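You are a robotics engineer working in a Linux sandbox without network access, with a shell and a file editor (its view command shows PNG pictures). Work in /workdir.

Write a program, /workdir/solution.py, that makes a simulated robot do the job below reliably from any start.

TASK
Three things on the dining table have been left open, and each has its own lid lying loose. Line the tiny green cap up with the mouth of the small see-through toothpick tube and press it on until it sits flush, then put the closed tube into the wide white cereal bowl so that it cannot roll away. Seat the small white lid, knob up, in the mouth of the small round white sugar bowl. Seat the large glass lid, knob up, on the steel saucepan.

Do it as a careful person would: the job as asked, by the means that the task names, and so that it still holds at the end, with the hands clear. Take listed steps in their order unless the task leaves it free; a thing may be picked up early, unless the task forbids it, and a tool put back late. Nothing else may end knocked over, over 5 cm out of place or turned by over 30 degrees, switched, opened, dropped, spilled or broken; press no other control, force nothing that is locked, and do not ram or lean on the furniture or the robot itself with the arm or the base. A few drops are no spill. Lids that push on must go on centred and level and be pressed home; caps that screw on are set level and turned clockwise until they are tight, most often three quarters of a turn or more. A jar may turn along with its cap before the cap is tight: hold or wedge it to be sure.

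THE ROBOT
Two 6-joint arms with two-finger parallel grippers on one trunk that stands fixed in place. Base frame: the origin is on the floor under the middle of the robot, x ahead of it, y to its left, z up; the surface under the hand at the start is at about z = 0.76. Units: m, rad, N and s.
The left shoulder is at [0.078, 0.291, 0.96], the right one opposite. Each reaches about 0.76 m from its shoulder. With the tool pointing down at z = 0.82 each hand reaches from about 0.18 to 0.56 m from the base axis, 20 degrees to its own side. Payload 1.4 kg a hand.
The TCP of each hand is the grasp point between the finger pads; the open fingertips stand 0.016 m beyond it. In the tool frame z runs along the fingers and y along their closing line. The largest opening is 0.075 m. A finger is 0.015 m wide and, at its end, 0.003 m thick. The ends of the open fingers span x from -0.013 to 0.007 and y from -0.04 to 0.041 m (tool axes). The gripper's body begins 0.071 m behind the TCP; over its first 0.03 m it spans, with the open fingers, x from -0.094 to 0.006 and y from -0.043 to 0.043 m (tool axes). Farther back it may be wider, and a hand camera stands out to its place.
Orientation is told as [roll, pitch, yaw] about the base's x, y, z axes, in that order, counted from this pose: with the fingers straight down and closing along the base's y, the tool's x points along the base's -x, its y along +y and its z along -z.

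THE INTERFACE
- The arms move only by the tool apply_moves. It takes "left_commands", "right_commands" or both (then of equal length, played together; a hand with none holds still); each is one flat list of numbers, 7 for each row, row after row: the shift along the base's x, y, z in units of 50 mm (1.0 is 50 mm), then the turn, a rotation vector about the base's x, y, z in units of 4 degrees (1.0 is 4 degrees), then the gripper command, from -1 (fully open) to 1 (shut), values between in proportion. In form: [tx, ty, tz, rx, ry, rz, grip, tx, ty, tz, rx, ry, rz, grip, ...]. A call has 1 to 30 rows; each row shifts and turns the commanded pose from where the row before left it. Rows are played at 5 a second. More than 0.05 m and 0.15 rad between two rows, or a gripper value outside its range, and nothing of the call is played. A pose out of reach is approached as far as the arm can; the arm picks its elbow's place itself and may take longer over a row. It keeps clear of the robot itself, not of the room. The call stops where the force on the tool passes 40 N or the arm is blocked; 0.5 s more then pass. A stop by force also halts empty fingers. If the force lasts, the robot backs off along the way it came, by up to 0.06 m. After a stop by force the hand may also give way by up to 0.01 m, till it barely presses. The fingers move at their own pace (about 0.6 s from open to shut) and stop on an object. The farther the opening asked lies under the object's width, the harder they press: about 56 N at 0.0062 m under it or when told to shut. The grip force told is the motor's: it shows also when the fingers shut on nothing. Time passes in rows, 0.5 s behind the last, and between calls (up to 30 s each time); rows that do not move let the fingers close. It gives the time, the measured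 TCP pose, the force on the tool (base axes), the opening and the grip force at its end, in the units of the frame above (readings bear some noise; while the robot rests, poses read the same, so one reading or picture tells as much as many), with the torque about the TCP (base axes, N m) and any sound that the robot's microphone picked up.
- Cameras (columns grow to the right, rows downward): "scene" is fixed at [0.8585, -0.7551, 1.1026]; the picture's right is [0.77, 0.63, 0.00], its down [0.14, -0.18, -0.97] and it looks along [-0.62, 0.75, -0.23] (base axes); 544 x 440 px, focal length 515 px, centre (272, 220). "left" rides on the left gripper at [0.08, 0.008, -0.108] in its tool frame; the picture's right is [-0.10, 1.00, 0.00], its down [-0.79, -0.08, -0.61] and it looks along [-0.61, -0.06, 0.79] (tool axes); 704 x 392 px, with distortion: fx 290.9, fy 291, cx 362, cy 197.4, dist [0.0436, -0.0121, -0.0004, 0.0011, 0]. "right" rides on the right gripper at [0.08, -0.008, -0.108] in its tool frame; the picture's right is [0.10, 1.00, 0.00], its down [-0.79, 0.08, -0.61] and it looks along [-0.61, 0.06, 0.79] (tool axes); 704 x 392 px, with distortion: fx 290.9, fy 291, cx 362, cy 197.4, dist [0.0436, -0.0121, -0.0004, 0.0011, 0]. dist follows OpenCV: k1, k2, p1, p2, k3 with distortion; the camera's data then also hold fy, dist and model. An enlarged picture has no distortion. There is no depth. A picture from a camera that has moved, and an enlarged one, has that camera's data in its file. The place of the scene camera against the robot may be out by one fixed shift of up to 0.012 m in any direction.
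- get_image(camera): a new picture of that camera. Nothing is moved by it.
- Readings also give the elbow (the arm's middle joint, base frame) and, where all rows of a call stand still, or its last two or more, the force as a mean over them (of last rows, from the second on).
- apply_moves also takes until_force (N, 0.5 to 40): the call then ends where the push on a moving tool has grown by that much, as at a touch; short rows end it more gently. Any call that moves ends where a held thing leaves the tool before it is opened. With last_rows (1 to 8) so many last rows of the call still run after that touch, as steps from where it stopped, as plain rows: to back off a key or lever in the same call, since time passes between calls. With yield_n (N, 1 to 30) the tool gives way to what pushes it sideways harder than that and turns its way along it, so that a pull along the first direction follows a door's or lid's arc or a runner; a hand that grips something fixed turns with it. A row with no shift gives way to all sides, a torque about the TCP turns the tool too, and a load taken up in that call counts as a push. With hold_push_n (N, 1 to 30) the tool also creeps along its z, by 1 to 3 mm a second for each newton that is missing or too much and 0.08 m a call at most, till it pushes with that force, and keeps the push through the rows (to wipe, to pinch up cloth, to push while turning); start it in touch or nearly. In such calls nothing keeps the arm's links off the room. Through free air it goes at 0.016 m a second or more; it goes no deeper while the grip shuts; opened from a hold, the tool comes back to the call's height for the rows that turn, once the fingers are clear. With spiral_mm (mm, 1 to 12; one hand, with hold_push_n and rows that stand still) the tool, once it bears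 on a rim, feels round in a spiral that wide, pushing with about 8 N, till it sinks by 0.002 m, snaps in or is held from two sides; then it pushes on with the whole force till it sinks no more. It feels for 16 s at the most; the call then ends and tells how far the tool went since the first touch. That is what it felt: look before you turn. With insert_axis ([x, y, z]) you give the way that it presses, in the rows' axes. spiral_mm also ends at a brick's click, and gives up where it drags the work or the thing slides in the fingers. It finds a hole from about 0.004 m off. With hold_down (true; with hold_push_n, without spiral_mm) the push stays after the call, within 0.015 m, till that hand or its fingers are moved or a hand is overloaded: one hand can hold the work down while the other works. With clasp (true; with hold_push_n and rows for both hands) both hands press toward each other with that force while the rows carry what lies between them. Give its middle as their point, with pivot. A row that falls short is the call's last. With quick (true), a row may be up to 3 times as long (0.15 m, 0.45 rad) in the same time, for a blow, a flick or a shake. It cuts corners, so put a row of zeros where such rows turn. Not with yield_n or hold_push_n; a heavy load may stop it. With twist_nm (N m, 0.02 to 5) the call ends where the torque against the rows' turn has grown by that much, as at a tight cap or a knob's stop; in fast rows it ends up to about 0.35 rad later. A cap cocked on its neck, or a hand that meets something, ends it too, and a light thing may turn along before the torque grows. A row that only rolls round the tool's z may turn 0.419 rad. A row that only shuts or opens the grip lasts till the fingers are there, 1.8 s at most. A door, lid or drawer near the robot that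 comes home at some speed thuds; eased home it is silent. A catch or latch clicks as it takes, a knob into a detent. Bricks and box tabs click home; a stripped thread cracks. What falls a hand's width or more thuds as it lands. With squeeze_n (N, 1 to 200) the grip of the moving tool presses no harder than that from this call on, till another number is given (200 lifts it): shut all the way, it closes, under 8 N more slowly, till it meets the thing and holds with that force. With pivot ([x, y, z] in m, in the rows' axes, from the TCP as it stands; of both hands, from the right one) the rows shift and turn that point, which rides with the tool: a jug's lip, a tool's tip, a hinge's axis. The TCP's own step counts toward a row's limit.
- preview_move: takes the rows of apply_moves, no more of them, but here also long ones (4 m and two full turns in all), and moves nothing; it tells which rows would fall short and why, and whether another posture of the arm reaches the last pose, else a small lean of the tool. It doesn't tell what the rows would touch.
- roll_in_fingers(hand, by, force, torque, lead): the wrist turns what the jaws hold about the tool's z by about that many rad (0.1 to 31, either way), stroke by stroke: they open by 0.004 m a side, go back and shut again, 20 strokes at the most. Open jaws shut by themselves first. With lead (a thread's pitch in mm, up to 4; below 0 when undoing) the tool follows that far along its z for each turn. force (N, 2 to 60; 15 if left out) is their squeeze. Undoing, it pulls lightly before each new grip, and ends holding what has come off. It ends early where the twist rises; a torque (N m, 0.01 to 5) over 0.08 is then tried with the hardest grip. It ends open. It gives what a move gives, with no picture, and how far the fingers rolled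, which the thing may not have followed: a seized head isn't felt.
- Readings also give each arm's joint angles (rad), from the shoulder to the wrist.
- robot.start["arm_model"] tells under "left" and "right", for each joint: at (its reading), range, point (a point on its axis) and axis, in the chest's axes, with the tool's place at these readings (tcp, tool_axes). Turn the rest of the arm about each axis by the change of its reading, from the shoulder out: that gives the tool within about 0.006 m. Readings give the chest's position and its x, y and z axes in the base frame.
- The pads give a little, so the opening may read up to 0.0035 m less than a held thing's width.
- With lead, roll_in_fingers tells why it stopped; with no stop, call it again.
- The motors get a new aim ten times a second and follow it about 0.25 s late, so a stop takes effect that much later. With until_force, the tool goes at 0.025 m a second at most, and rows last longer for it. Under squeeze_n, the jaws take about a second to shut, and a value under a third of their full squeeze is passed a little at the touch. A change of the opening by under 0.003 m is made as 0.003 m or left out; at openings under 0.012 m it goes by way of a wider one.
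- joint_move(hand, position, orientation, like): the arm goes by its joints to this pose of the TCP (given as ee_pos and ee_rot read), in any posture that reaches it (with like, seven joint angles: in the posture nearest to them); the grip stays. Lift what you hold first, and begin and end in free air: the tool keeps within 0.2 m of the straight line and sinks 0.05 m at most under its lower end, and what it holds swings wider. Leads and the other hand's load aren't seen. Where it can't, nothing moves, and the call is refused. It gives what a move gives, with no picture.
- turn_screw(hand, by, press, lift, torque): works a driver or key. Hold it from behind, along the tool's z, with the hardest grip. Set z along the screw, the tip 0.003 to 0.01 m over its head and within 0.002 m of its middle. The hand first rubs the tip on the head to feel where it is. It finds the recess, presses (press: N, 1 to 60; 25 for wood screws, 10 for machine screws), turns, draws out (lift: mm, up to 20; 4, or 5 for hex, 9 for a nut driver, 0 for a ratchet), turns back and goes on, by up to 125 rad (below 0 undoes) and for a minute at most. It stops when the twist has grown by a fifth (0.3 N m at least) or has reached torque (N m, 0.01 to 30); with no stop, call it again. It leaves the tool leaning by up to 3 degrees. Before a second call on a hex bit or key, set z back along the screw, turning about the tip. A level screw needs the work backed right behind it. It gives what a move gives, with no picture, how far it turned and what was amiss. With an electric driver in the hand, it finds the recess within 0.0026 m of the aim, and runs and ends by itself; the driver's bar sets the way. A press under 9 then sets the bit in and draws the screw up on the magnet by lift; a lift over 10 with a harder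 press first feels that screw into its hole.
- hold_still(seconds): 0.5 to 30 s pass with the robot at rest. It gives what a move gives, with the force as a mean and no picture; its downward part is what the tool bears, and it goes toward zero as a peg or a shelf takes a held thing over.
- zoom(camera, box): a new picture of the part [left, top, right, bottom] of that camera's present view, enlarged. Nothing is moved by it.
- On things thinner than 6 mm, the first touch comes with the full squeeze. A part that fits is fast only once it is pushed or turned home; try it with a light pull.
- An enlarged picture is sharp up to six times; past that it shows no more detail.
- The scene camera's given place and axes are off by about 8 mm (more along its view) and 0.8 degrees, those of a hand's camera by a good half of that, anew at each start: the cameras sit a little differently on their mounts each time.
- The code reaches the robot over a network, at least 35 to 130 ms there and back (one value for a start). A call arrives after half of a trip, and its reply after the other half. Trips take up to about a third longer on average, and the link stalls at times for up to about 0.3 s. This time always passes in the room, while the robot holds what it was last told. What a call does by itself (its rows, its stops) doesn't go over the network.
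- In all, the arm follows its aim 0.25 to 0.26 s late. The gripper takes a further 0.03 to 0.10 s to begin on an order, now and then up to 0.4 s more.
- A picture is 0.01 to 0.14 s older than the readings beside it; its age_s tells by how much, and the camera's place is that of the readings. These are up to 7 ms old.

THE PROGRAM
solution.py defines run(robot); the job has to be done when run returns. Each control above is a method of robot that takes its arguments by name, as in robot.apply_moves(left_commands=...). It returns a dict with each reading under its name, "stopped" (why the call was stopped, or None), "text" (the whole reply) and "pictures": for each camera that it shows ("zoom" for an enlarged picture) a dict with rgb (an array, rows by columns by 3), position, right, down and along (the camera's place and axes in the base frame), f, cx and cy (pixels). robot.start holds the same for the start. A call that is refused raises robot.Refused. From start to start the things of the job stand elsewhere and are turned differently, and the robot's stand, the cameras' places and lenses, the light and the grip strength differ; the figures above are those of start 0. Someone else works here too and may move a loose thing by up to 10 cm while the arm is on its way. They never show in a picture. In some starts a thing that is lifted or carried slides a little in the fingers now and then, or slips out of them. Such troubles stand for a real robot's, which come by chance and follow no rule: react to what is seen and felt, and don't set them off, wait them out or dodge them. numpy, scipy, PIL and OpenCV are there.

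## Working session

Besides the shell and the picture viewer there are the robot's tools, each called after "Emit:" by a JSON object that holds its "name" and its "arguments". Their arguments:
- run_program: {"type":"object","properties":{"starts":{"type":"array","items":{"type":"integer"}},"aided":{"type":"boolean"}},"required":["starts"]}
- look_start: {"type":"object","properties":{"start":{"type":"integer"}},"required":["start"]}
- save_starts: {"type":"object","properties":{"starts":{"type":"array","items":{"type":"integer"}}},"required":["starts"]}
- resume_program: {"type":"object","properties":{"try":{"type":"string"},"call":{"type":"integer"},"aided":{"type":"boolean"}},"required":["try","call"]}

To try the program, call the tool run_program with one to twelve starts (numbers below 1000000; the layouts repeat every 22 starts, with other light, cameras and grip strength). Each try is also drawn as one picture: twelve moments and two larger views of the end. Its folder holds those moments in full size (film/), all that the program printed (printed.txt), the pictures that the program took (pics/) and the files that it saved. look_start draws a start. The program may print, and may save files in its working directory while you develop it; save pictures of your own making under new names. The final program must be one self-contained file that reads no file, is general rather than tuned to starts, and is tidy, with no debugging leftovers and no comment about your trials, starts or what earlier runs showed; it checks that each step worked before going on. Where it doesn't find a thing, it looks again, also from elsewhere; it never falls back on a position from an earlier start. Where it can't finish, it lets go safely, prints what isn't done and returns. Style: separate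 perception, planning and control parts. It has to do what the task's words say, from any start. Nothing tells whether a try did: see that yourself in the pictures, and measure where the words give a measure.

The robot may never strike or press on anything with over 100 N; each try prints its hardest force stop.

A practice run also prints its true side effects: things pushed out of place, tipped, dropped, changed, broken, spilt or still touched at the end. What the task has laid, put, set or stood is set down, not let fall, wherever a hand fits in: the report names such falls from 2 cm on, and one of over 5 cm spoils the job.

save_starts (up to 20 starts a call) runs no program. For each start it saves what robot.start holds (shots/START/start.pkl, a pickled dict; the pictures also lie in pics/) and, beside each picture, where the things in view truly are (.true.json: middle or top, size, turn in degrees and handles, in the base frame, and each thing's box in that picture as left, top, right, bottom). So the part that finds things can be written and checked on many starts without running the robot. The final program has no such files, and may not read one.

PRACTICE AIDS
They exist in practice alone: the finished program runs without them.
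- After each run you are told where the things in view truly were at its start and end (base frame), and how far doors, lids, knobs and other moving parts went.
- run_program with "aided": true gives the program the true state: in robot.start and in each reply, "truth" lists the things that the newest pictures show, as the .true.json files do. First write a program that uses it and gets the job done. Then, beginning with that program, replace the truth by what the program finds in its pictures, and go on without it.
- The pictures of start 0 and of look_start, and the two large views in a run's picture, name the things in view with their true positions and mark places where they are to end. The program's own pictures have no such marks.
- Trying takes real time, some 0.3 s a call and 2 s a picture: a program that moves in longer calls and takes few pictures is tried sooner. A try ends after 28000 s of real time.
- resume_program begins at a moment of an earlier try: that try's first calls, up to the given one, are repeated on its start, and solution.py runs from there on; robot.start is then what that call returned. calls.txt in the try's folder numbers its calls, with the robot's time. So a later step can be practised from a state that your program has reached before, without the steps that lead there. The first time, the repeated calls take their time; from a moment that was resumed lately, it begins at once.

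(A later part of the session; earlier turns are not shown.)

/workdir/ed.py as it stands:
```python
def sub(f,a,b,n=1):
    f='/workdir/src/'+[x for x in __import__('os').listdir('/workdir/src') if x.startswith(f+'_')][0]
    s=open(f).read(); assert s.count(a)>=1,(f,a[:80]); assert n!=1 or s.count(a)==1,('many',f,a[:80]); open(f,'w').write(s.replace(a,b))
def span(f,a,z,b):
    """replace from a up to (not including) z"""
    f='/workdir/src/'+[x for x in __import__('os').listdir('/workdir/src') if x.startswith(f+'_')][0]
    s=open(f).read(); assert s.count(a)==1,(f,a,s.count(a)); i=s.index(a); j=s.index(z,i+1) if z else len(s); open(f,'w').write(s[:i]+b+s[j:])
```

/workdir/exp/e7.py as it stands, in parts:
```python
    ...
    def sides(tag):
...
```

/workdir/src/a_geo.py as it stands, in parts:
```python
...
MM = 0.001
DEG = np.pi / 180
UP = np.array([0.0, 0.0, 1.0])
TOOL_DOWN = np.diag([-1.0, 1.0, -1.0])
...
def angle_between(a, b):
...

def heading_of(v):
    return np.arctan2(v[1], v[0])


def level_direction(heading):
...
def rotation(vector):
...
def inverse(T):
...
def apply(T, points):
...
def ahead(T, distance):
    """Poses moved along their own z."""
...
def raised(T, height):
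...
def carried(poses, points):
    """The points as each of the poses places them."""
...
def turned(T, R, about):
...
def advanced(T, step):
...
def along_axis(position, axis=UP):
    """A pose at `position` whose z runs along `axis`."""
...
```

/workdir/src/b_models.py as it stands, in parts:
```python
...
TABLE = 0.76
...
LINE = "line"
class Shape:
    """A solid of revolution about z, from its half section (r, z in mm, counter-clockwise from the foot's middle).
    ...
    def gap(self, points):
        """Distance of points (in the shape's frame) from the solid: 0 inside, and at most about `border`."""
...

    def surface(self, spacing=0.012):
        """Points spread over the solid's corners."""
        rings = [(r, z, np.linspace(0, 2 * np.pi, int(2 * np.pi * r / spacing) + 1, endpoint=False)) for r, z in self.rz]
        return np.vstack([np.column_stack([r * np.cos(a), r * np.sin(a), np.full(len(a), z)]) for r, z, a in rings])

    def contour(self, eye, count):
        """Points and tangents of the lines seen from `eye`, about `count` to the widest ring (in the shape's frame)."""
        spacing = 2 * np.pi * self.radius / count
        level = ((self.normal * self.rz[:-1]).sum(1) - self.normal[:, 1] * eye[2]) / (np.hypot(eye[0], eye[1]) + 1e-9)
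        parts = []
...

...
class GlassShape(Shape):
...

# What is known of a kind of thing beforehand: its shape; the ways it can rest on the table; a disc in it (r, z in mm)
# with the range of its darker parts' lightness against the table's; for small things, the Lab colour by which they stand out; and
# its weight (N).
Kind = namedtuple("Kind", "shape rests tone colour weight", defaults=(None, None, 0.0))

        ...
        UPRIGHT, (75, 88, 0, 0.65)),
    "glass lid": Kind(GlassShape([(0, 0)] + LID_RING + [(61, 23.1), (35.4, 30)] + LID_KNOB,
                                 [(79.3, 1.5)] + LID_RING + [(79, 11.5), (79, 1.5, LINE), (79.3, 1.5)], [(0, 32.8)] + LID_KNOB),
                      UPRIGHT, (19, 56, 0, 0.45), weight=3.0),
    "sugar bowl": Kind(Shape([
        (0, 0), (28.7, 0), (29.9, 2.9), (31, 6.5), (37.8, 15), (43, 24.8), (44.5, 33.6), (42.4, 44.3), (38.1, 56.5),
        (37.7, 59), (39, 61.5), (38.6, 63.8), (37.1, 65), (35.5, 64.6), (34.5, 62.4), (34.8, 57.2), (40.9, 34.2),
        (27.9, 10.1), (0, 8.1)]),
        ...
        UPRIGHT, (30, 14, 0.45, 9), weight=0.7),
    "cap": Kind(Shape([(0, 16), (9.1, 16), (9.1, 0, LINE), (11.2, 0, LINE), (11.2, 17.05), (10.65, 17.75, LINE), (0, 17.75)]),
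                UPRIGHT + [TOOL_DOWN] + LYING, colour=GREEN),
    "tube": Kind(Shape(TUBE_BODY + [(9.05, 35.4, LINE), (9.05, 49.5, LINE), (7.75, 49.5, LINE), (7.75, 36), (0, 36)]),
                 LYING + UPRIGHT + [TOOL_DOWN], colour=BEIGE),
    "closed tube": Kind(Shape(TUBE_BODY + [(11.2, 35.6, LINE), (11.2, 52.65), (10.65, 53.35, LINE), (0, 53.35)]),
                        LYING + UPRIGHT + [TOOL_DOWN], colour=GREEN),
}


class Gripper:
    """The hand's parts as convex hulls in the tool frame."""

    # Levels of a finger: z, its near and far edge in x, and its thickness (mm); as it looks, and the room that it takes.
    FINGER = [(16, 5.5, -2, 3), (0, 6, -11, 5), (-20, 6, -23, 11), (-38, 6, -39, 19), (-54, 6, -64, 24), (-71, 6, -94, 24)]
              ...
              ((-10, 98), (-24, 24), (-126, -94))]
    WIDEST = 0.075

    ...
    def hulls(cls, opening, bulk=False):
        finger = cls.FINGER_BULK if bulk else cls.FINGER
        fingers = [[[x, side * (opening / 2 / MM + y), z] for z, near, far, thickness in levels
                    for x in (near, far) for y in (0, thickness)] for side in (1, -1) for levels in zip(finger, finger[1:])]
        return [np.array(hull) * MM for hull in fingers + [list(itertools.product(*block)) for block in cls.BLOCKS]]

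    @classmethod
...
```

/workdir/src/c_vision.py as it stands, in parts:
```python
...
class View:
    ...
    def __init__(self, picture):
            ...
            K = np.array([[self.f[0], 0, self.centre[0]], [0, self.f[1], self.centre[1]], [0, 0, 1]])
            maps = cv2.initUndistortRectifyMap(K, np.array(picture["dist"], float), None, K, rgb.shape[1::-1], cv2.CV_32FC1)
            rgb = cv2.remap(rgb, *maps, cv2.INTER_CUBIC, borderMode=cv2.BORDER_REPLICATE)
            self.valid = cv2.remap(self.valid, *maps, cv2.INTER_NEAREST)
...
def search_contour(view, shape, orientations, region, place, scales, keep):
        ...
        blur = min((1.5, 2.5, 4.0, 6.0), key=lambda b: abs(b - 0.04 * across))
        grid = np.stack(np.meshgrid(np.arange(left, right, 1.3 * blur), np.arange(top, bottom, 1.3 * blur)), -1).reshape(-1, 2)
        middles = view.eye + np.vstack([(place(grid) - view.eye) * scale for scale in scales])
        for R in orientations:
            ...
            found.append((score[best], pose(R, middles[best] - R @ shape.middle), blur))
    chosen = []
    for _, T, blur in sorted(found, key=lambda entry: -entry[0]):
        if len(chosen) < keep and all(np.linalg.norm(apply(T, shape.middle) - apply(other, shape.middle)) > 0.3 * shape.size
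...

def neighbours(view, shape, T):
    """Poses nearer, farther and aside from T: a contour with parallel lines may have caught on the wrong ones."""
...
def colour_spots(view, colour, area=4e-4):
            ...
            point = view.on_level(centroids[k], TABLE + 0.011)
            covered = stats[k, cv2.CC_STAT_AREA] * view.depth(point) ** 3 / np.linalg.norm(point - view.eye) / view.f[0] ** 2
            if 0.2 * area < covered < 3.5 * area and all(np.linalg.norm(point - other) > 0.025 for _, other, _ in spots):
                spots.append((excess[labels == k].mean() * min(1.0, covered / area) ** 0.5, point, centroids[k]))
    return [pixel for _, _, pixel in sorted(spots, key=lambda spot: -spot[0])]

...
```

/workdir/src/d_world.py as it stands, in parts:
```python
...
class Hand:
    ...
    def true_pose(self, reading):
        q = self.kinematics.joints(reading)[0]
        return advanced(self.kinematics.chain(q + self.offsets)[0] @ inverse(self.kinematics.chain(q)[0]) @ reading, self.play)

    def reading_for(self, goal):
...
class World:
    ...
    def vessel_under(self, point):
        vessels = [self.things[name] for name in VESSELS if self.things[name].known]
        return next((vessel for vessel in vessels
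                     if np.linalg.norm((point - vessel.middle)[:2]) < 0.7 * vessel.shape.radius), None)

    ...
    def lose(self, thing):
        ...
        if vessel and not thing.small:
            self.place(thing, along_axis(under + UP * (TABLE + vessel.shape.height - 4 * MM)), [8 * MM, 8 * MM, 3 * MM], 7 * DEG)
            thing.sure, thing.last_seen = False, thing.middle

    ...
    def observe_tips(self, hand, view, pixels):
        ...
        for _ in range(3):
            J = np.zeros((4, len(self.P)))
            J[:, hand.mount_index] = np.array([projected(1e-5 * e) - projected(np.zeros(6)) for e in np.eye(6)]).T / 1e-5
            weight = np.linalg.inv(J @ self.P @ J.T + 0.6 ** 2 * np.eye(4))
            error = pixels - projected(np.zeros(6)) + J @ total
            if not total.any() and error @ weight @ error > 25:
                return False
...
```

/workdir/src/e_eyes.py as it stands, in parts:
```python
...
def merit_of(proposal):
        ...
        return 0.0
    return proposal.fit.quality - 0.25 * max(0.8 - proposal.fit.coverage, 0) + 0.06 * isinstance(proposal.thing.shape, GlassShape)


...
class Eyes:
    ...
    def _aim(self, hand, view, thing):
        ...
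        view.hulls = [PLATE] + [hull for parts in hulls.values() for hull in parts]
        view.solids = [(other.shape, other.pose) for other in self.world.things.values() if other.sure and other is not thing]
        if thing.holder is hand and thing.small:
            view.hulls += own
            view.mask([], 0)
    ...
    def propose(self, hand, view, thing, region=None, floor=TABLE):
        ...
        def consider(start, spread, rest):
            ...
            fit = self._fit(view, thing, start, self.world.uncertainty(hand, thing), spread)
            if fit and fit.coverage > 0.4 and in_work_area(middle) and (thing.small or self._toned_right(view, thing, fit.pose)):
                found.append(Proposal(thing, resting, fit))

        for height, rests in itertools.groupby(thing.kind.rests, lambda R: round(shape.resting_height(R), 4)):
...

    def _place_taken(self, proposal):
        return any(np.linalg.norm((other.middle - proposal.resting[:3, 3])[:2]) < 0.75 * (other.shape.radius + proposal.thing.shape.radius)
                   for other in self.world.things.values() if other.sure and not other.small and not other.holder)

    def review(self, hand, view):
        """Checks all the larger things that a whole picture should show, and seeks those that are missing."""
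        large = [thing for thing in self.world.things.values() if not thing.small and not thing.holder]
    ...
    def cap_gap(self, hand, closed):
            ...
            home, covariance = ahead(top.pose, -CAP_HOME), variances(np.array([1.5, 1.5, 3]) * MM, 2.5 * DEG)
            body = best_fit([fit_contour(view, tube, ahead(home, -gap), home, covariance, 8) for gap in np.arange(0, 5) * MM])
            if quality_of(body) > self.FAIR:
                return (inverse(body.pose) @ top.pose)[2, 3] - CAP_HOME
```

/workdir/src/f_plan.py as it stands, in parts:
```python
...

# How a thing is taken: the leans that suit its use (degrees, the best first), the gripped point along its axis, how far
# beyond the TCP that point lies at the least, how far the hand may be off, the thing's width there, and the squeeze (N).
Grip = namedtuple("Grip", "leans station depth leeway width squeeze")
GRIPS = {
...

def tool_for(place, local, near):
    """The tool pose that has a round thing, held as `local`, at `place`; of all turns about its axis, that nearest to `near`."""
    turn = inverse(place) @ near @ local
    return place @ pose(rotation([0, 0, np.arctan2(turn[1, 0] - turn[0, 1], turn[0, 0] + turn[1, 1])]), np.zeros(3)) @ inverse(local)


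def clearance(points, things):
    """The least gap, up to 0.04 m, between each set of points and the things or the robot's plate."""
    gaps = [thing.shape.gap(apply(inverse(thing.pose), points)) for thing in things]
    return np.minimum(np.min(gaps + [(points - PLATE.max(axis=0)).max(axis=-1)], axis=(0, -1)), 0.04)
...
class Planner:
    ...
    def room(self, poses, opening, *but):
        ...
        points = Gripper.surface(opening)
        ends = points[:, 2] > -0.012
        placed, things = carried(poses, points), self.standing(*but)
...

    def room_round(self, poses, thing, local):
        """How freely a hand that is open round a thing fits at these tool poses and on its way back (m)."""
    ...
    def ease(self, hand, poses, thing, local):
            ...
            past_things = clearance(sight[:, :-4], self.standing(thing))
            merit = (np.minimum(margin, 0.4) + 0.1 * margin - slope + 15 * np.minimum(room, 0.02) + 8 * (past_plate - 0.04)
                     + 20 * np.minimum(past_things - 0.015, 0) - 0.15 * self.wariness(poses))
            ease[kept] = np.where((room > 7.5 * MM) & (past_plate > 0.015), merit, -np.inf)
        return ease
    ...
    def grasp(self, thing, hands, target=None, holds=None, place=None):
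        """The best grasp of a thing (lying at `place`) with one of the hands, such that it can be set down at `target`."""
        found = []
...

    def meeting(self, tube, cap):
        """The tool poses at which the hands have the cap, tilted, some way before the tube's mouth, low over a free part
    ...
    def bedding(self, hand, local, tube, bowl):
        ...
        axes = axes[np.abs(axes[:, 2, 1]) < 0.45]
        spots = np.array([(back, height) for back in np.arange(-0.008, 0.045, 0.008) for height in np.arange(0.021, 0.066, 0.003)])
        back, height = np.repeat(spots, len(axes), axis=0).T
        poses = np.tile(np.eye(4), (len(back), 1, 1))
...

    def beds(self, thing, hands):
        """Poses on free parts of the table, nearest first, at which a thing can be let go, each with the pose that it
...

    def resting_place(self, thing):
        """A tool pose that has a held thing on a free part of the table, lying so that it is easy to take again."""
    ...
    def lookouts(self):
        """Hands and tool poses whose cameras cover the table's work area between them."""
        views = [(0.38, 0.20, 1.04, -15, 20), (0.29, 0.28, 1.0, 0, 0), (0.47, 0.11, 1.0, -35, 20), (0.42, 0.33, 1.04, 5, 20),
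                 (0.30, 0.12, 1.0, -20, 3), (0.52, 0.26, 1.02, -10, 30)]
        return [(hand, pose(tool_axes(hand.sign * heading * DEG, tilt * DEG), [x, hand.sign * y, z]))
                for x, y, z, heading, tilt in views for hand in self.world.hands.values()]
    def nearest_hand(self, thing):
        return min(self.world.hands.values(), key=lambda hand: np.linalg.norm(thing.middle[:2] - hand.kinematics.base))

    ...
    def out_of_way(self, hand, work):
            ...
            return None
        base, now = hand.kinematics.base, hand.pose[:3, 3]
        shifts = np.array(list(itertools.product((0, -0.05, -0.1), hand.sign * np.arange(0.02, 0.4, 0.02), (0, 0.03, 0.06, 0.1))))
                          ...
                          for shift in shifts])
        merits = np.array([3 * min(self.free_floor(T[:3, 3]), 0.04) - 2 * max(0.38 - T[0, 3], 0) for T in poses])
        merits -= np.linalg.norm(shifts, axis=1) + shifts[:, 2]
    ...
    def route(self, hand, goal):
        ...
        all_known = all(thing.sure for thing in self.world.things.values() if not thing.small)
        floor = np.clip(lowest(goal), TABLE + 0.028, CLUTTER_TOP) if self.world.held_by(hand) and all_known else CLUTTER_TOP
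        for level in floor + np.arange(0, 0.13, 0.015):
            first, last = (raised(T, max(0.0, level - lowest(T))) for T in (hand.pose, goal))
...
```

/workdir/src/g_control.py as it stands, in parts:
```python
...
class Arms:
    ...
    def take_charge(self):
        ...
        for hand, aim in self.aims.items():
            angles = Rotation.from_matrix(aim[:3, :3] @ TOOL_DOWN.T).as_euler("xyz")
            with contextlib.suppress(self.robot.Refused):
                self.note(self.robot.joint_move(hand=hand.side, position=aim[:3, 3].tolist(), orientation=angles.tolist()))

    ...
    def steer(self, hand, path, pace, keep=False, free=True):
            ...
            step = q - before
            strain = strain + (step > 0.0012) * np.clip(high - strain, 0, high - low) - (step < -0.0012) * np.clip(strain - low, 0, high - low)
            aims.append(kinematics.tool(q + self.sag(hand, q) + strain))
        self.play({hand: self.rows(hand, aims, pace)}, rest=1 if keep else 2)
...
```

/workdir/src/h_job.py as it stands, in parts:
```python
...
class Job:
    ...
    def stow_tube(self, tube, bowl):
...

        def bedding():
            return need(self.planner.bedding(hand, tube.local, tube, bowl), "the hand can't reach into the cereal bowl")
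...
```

```bash
cd /workdir && rm -rf /tmp/src_prev && cp -r src /tmp/src_prev && python3 t41.py > /tmp/before.txt; python3 t38.py 021_start29 163 168 189 191 > /tmp/b38.txt; python3 - <<'E'
exec(open('/workdir/ed.py').read())
# ---- models
span('b','    def surface(self, spacing','    def contour(self, eye','''    def surface(self, spacing=0.012):
        """Points spread over the solid's corners."""
        rings = []
        for r, z in self.rz:
            theta = np.linspace(0, 2 * np.pi, int(2 * np.pi * r / spacing) + 1, endpoint=False)
            rings.append(np.column_stack([r * np.cos(theta), r * np.sin(theta), np.full(len(theta), z)]))
        return np.vstack(rings)

''')
span('b','# What is known of a kind','Kind = namedtuple','''# What is known of a kind of thing beforehand: its shape; the ways it can rest on the table; a disc in it (r, z in mm)
# with the range of its darker parts' lightness against the table's; for a small thing, the Lab colour by which it
# stands out; and its weight (N).
''')
span('b','    "glass lid": Kind(','    "sugar bowl": Kind','''    "glass lid": Kind(GlassShape(
        [(0, 0)] + LID_RING + [(61, 23.1), (35.4, 30)] + LID_KNOB,
        [(79.3, 1.5)] + LID_RING + [(79, 11.5), (79, 1.5, LINE), (79.3, 1.5)],
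        [(0, 32.8)] + LID_KNOB),
        UPRIGHT, (19, 56, 0, 0.45), weight=3.0),
''')
span('b','    "cap": Kind(','}\n\n\nclass Gripper','''    "cap": Kind(Shape([
        (0, 16), (9.1, 16), (9.1, 0, LINE), (11.2, 0, LINE), (11.2, 17.05), (10.65, 17.75, LINE), (0, 17.75)]),
        UPRIGHT + [TOOL_DOWN] + LYING, colour=GREEN),
    "tube": Kind(Shape(
        TUBE_BODY + [(9.05, 35.4, LINE), (9.05, 49.5, LINE), (7.75, 49.5, LINE), (7.75, 36), (0, 36)]),
        LYING + UPRIGHT + [TOOL_DOWN], colour=BEIGE),
    "closed tube": Kind(Shape(
        TUBE_BODY + [(11.2, 35.6, LINE), (11.2, 52.65), (10.65, 53.35, LINE), (0, 53.35)]),
        LYING + UPRIGHT + [TOOL_DOWN], colour=GREEN),
''')
span('b','    # Levels of a finger','    WIDEST =','''    # A finger by levels (mm): z, its near and far edge in x, and its thickness. It takes more room than it shows.
    FINGER = [(16, 5.5, -2, 3), (0, 6, -11, 5), (-20, 6, -23, 11), (-38, 6, -39, 19), (-54, 6, -64, 24),
              (-71, 6, -94, 24)]
    FINGER_BULK = [(16, 5.5, -11, 3), (0, 6, -25, 6), (-20, 6, -44, 14), (-38, 6, -62, 21), (-54, 6, -77, 24),
                   (-71, 6, -94, 24)]
    # The body, the rail, the motor and the camera, each by its spans in x, y and z (mm).
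    BLOCKS = [((-94, 6), (-45, 45), (-101, -71)), ((-8, 6), (-38, 38), (-71, -62)),
              ((-78, -10), (-36, 36), (-205, -101)), ((-10, 98), (-24, 24), (-126, -94))]
''')
sub('b','''        fingers = [[[x, side * (opening / 2 / MM + y), z] for z, near, far, thickness in levels
                    for x in (near, far) for y in (0, thickness)] for side in (1, -1) for levels in zip(finger, finger[1:])]
''','''        fingers = [[[x, side * (opening / 2 / MM + y), z]
                    for z, near, far, thickness in levels for x in (near, far) for y in (0, thickness)]
                   for side in (1, -1) for levels in zip(finger, finger[1:])]
''')
# ---- vision
sub('c','''            maps = cv2.initUndistortRectifyMap(K, np.array(picture["dist"], float), None, K, rgb.shape[1::-1], cv2.CV_32FC1)
''','''            distortion = np.array(picture["dist"], float)
            maps = cv2.initUndistortRectifyMap(K, distortion, None, K, rgb.shape[1::-1], cv2.CV_32FC1)
''')
sub('c','''        grid = np.stack(np.meshgrid(np.arange(left, right, 1.3 * blur), np.arange(top, bottom, 1.3 * blur)), -1).reshape(-1, 2)
''','''        grid = np.meshgrid(np.arange(left, right, 1.3 * blur), np.arange(top, bottom, 1.3 * blur))
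        grid = np.stack(grid, axis=-1).reshape(-1, 2)
''')
span('c','    chosen = []\n','def neighbours','''
    def differ(a, b):
        apart = np.linalg.norm(apply(a, shape.middle) - apply(b, shape.middle))
        return apart > 0.3 * shape.size or angle_between(a[:3, 2], b[:3, 2]) > 12 * DEG

    chosen = []
    for _, T, blur in sorted(found, key=lambda entry: -entry[0]):
        if len(chosen) < keep and all(differ(T, other) for other, _ in chosen):
            chosen.append((T, blur))
    return chosen


''')
span('c','            covered = stats[k','    return [pixel for','''            pixel_area = view.depth(point) ** 3 / np.linalg.norm(point - view.eye) / view.f[0] ** 2
            share = stats[k, cv2.CC_STAT_AREA] * pixel_area / area
            if 0.2 < share < 3.5 and all(np.linalg.norm(point - other) > 0.025 for _, other, _ in spots):
                spots.append((excess[labels == k].mean() * min(1.0, share) ** 0.5, point, centroids[k]))
''')
# ---- world
sub('d','''        return advanced(self.kinematics.chain(q + self.offsets)[0] @ inverse(self.kinematics.chain(q)[0]) @ reading, self.play)
''','''        bent = self.kinematics.chain(q + self.offsets)[0] @ inverse(self.kinematics.chain(q)[0])
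        return advanced(bent @ reading, self.play)
''')
sub('d','''            self.place(thing, along_axis(under + UP * (TABLE + vessel.shape.height - 4 * MM)), [8 * MM, 8 * MM, 3 * MM], 7 * DEG)
''','''            on_rim = along_axis(under + UP * (TABLE + vessel.shape.height - 4 * MM))
            self.place(thing, on_rim, np.array([8, 8, 3]) * MM, 7 * DEG)
''')
sub('d','''            J = np.zeros((4, len(self.P)))
            J[:, hand.mount_index] = np.array([projected(1e-5 * e) - projected(np.zeros(6)) for e in np.eye(6)]).T / 1e-5
            weight = np.linalg.inv(J @ self.P @ J.T + 0.6 ** 2 * np.eye(4))
            error = pixels - projected(np.zeros(6)) + J @ total
''','''            J, expected = np.zeros((4, len(self.P))), projected(np.zeros(6))
            J[:, hand.mount_index] = np.array([projected(1e-5 * e) - expected for e in np.eye(6)]).T / 1e-5
            weight = np.linalg.inv(J @ self.P @ J.T + 0.6 ** 2 * np.eye(4))
            error = pixels - expected + J @ total
''')
# ---- eyes
sub('e','''    return proposal.fit.quality - 0.25 * max(0.8 - proposal.fit.coverage, 0) + 0.06 * isinstance(proposal.thing.shape, GlassShape)
''','''    glass = isinstance(proposal.thing.shape, GlassShape)
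    return proposal.fit.quality - 0.25 * max(0.8 - proposal.fit.coverage, 0) + 0.06 * glass
''')
sub('e','''        view.solids = [(other.shape, other.pose) for other in self.world.things.values() if other.sure and other is not thing]
''','''        view.solids = [(other.shape, other.pose) for other in self.world.things.values()
                       if other.sure and other is not thing]
''')
sub('e','''            if fit and fit.coverage > 0.4 and in_work_area(middle) and (thing.small or self._toned_right(view, thing, fit.pose)):
                found.append(Proposal(thing, resting, fit))
''','''            likely = fit and fit.coverage > 0.4 and in_work_area(middle)
            if likely and (thing.small or self._toned_right(view, thing, fit.pose)):
                found.append(Proposal(thing, resting, fit))
''')
span('e','    def _place_taken','    def review','''    def _place_taken(self, proposal):
        place, radius = proposal.resting[:3, 3], proposal.thing.shape.radius
        return any(level_distance(other.middle, place) < 0.75 * (other.shape.radius + radius)
                   for other in self.world.things.values() if other.sure and not other.small and not other.holder)

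''')
sub('e','''            body = best_fit([fit_contour(view, tube, ahead(home, -gap), home, covariance, 8) for gap in np.arange(0, 5) * MM])
''','''            body = best_fit([fit_contour(view, tube, ahead(home, -gap * MM), home, covariance, 8) for gap in range(5)])
''')
sub('a','''def heading_of(v):''','''def level_distance(a, b):
    return np.linalg.norm(a[:2] - b[:2])


def heading_of(v):''')
sub('d','''        return next((vessel for vessel in vessels
                     if np.linalg.norm((point - vessel.middle)[:2]) < 0.7 * vessel.shape.radius), None)''','''        return next((one for one in vessels if level_distance(point, one.middle) < 0.7 * one.shape.radius), None)''')
# ---- planning
sub('f','''# How a thing is taken: the leans that suit its use (degrees, the best first), the gripped point along its axis, how far
# beyond the TCP that point lies at the least, how far the hand may be off, the thing's width there, and the squeeze (N).
''','''# How a thing is taken: the leans that suit its use (degrees, the best first), the gripped point along its axis, how far
# beyond the TCP that point lies at the least, how far the hand may be off, the width there, and the squeeze (N).
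''')
span('f','def tool_for(','def clearance','''def tool_for(place, local, near):
    """The tool pose that has a round thing, held as `local`, at `place`; of all turns about its axis, the one that is
    nearest to the tool pose `near`."""
    turn = inverse(place) @ near @ local
    angle = np.arctan2(turn[1, 0] - turn[0, 1], turn[0, 0] + turn[1, 1])
    return place @ pose(rotation(UP * angle), np.zeros(3)) @ inverse(local)


''')
span('f','        ends = points[:, 2] > -0.012','    def room_round','''        ends, rest = (carried(poses, points[part]) for part in (points[:, 2] > -0.012, points[:, 2] <= -0.012))
        things = self.standing(*but)
        return np.min([ends[..., 2].min(axis=-1) - TABLE + 6 * MM, clearance(ends, things) + 3 * MM,
                       rest[..., 2].min(axis=-1) - TABLE, clearance(rest, things)], axis=0)

    def free_floor(self, point, *but):
        """How far (m) the table under a point is free of things."""
        return min([level_distance(point, thing.middle) - thing.shape.radius for thing in self.standing(*but)] + [1.0])

''')
sub('f','''            merit = (np.minimum(margin, 0.4) + 0.1 * margin - slope + 15 * np.minimum(room, 0.02) + 8 * (past_plate - 0.04)
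                     + 20 * np.minimum(past_things - 0.015, 0) - 0.15 * self.wariness(poses))
''','''            merit = np.minimum(margin, 0.4) + 0.1 * margin - slope + 15 * np.minimum(room, 0.02)
            merit += 8 * (past_plate - 0.04) + 20 * np.minimum(past_things - 0.015, 0) - 0.15 * self.wariness(poses)
''')
sub('f','''        """The best grasp of a thing (lying at `place`) with one of the hands, such that it can be set down at `target`."""''','''        """The best grasp of a thing (lying at `place`) by one of the hands that lets it be set down at `target`."""''')
span('f','    def meeting(self','    def bedding','''    def _pairing(self, holding, home, tilted):
        """How well two hands work together, for each turn of the cap's hand about the tube: they are to stay apart,
        and their cameras are to watch from different sides."""
        surface, against = Gripper.surface(0.022), inverse(holding) @ np.array([home, tilted])
        apart = Gripper.gap(carried(against, surface[surface[:, 2] < -0.02]), 0.022).min(axis=(0, 2))
        return 0.25 * np.sqrt(1 - np.minimum(against[0, :, 1, 1] ** 2, 1)) + 20 * np.minimum(apart - 0.03, 0)

    def meeting(self, tube, cap):
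        """The two tool poses that have the cap, tilted, some way before the tube's mouth, low over a free part of the
        table, such that the joints have room until the cap is home."""
        axes = [level_direction(cap.holder.sign * heading * DEG) * np.cos(rise * DEG) + UP * np.sin(rise * DEG)
                for heading in (50, 70, 90, 110, 130) for rise in (10, 20, 32, 45)]
        mouths = np.array(list(itertools.product(np.arange(0.40, 0.57, 0.04), np.arange(-0.12, 0.13, 0.04),
                                                 TABLE + np.array([0.06, 0.08, 0.1, 0.13, 0.16]))))
        places = np.array([ahead(along_axis(mouth, axis), -tube.shape.height) for mouth in mouths for axis in axes])

        # Tool poses in the tube's frame, for each turn about its axis.
        turns, tilt = TURNS[::2], turned(np.eye(4), rotation([0, -CAP_TILT, 0]), cap.local[:3, 3])
        holding, home = turns @ inverse(tube.local), ahead(turns, CAP_HOME) @ inverse(cap.local)
        tilted, before = (ahead(turns, tube.shape.height + gap) @ inverse(cap.local) @ tilt for gap in (0, 0.045))
        body = np.vstack(Gripper.hulls(0.022)[-len(Gripper.BLOCKS):])

        def score(hand, tools):
            poses = places[:, None] @ tools
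            lowest = (poses[..., 2, :3] @ body.T).min(axis=-1) + poses[..., 2, 3]
            return np.minimum(hand.margin(poses), 0.55) - 9 * (lowest < TABLE + 0.02)

        # Merits by place, turn of the tube's hand and turn of the cap's hand.
        first = score(tube.holder, holding)[:, :, None]
        second = np.minimum(score(cap.holder, home), score(cap.holder, tilted))[:, None]
        between = (np.arange(len(turns)) - np.arange(len(turns))[:, None]) % len(turns)
        pairing = self._pairing(holding[0], home, tilted)[between]
        wary = self.wariness(places[:, None] @ holding)[:, :, None] + self.wariness(places[:, None] @ tilted)[:, None]
        least = np.minimum(first, second)
        total = np.where(least > 0.1, least + 0.2 * (first + second) + pairing - 0.1 * wary, -np.inf)

        i, j = np.divmod(total.reshape(len(places), -1).argmax(axis=1), len(turns))
        poses = places[:, None] @ np.stack([holding[i], before[j], tilted[j], home[j]], axis=1)
        floor = np.array([min(self.free_floor(mouth), 0.07) for mouth in mouths])
        way = np.linalg.norm(mouths - (tube.middle + cap.middle) / 2, axis=1)
        merits = total.max(axis=(1, 2)) + np.repeat(6 * floor - 2.5 * mouths[:, 2] - 0.7 * way, len(axes))
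        best = first_fitting(merits, lambda k: self.room(poses[k], 0.04).min(axis=1) > 0.02)
        return None if best is None else poses[best, :2]

''')
sub('f','''        spots = np.array([(back, height) for back in np.arange(-0.008, 0.045, 0.008) for height in np.arange(0.021, 0.066, 0.003)])
''','''        spots = np.array(list(itertools.product(np.arange(-0.008, 0.045, 0.008), np.arange(0.021, 0.066, 0.003))))
''')
span('f','    def beds(self','    def resting_place','''    def free_spots(self, thing, hands):
        """Free points of the table within the hands' reach, the handiest for a thing first."""
        radius, centre = thing.shape.radius, np.array([0.46, 0, TABLE])
        grid = itertools.product(np.arange(0.37 + radius, 0.6, 0.03), np.arange(-0.3, 0.31, 0.03), [TABLE])
        spots = [spot for spot in map(np.array, grid) if self.free_floor(spot, thing) > radius + 0.035
                 and any(hand.sign * spot[1] > -0.07 for hand in hands)]
        pull = 1.5 if thing.small else 0.0
        return sorted(spots, key=lambda spot: np.linalg.norm(spot - thing.middle) + pull * level_distance(spot, centre))

    def beds(self, thing, hands):
        """Spot by spot, the poses at which a thing can be let go, each with the pose that it then comes to rest in:
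        a small thing tips onto its side from a slant."""
        def lying(R, spot):
            return pose(R, spot + UP * thing.shape.resting_height(R) - R @ thing.shape.middle)

        for slants, spot in itertools.product(([0], [-18 * DEG, 18 * DEG]), self.free_spots(thing, hands)[:12:3]):
            yield [(raised(lying(rotation(np.cross(R[:, 2], UP) * slant) @ R, spot), 1.5 * MM), lying(R, spot))
                   for R in thing.kind.rests for slant in slants if not slant or abs(R[2, 2]) < 0.5]

    def better_bed(self, thing, hands):
        """Where one of the hands could lay a thing anew that can't be gripped for its use as it lies."""
        holds = [local for local in all_holds(thing) if self.grasp(thing, hands, holds=[local])]
        for release, rest in itertools.chain(*self.beds(thing, hands)) if holds else ():
            if self.grasp(thing, hands, release, holds) and self.grasp(thing, self.world.hands.values(), place=rest):
                return release

''')
sub('f','''        views = [(0.38, 0.20, 1.04, -15, 20), (0.29, 0.28, 1.0, 0, 0), (0.47, 0.11, 1.0, -35, 20), (0.42, 0.33, 1.04, 5, 20),
                 (0.30, 0.12, 1.0, -20, 3), (0.52, 0.26, 1.02, -10, 30)]
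''','''        views = [(0.38, 0.20, 1.04, -15, 20), (0.29, 0.28, 1.0, 0, 0), (0.47, 0.11, 1.0, -35, 20),
                 (0.42, 0.33, 1.04, 5, 20), (0.30, 0.12, 1.0, -20, 3), (0.52, 0.26, 1.02, -10, 30)]
''')
sub('f','key=lambda hand: np.linalg.norm(thing.middle[:2] - hand.kinematics.base))','key=lambda hand: level_distance(thing.middle, hand.kinematics.base))')
span('f','        base, now = hand.kinematics.base','        merits = np.array([3 * min','''        outward, sideways = hand.pose[:2, 3] - hand.kinematics.base, hand.sign * np.arange(0.02, 0.4, 0.02)
        shifts = np.array(list(itertools.product((0, -0.05, -0.1), sideways, (0, 0.03, 0.06, 0.1))))
        swings = [heading_of(outward + shift[:2]) - heading_of(outward) for shift in shifts]
        poses = np.array([advanced(hand.pose, np.r_[shift, UP * swing]) for shift, swing in zip(shifts, swings)])
''')
sub('f','''        floor = np.clip(lowest(goal), TABLE + 0.028, CLUTTER_TOP) if self.world.held_by(hand) and all_known else CLUTTER_TOP
''','''        low = all_known and self.world.held_by(hand)
        floor = np.clip(lowest(goal), TABLE + 0.028, CLUTTER_TOP) if low else CLUTTER_TOP
''')
# ---- control
sub('g','''            angles = Rotation.from_matrix(aim[:3, :3] @ TOOL_DOWN.T).as_euler("xyz")
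''','''            angles = Rotation.from_matrix(aim[:3, :3] @ TOOL_DOWN.T).as_euler("xyz").tolist()
''')
sub('g','orientation=angles.tolist()','orientation=angles')
sub('g','''            strain = strain + (step > 0.0012) * np.clip(high - strain, 0, high - low) - (step < -0.0012) * np.clip(strain - low, 0, high - low)
''','''            up, down = np.clip([high - strain, strain - low], 0, high - low)
            strain = strain + (step > 0.0012) * up - (step < -0.0012) * down
''')
E
grep -n '.\{121,\}' src/[a-g]_*.py | cut -c1-170; python3 unused.py; python3 t41.py > /tmp/after.txt; diff /tmp/before.txt /tmp/after.txt && echo same; python3 t38.py 021_start29 163 168 189 191 | cut -c1-70 | diff - <(cut -c1-70 /tmp/b38.txt) && echo same
```

```text
same
same
```

```bash
cd /workdir && grep -n '.\{121,\}' src/[a-h]_*.py; wc -l src/[a-h]_*.py; cat mkx.sh; cat ed.py
```

```text
src/h_job.py:133:            elif self.planner.still_good(grasp, thing, thing.pose) and not any(other.strayed for other in self.things.values()):
src/h_job.py:140:        self.arms.follow(hand, [raised(ahead(off_plate, -back / 2), 0.012), raised(ahead(off_plate, -back), 0.028)], 0.35)
src/h_job.py:201:        self.skills, self.world, self.eyes, self.arms, self.planner = skills, skills.world, skills.eyes, skills.arms, skills.planner
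src/h_job.py:206:        return [self.eyes.inspect(own.holder, own, other)[1] for own, other in ((self.tube, self.cap), (self.cap, self.tube))]
src/h_job.py:336:        self.world, self.eyes, self.arms, self.planner, self.things = skills.world, skills.eyes, skills.arms, skills.planner, skills.things
src/h_job.py:353:        if tube.holder and tube.holder is not nearest and self.planner.bedding(tube.holder, tube.local, tube, bowl) is None:
src/h_job.py:380:        return bool(tube.sure and not tube.holder and np.linalg.norm((tube.middle - bowl.middle)[:2]) < 0.6 * bowl.shape.radius)
src/h_job.py:476:        missing += [f"the {thing.name} isn't in its place at the {vessel.name}" for _, thing, vessel in steps if thing not in done]
   132 src/a_geo.py
   274 src/b_models.py
   233 src/c_vision.py
   260 src/d_world.py
   262 src/e_eyes.py
   346 src/f_plan.py
   176 src/g_control.py
   481 src/h_job.py
  2164 total
#!/bin/bash
# mkx.sh [extra files]: solution + logging hooks;  RES="'012_start3',41,'code'" for resuming
cd /workdir; (cat src/[a-h]_*.py "$@"; [ -n "$RES" ] && echo "RESUME=($RES)"; cat exp/hooks.py) > solution.py
mkdir -p /tmp/smoke; cd /tmp/smoke; python3 -c "import runpy;runpy.run_path('/workdir/solution.py')" && echo built; python3 -m pyflakes /workdir/solution.py 2>/dev/null | grep -v "unused\|redefinition" | head
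def sub(f,a,b,n=1):
    f='/workdir/src/'+[x for x in __import__('os').listdir('/workdir/src') if x.startswith(f+'_')][0]
    s=open(f).read(); assert s.count(a)>=1,(f,a[:80]); assert n!=1 or s.count(a)==1,('many',f,a[:80]); open(f,'w').write(s.replace(a,b))
def span(f,a,z,b):
    """replace from a up to (not including) z"""
    f='/workdir/src/'+[x for x in __import__('os').listdir('/workdir/src') if x.startswith(f+'_')][0]
    s=open(f).read(); assert s.count(a)==1,(f,a,s.count(a)); i=s.index(a); j=s.index(z,i+1) if z else len(s); open(f,'w').write(s[:i]+b+s[j:])
```

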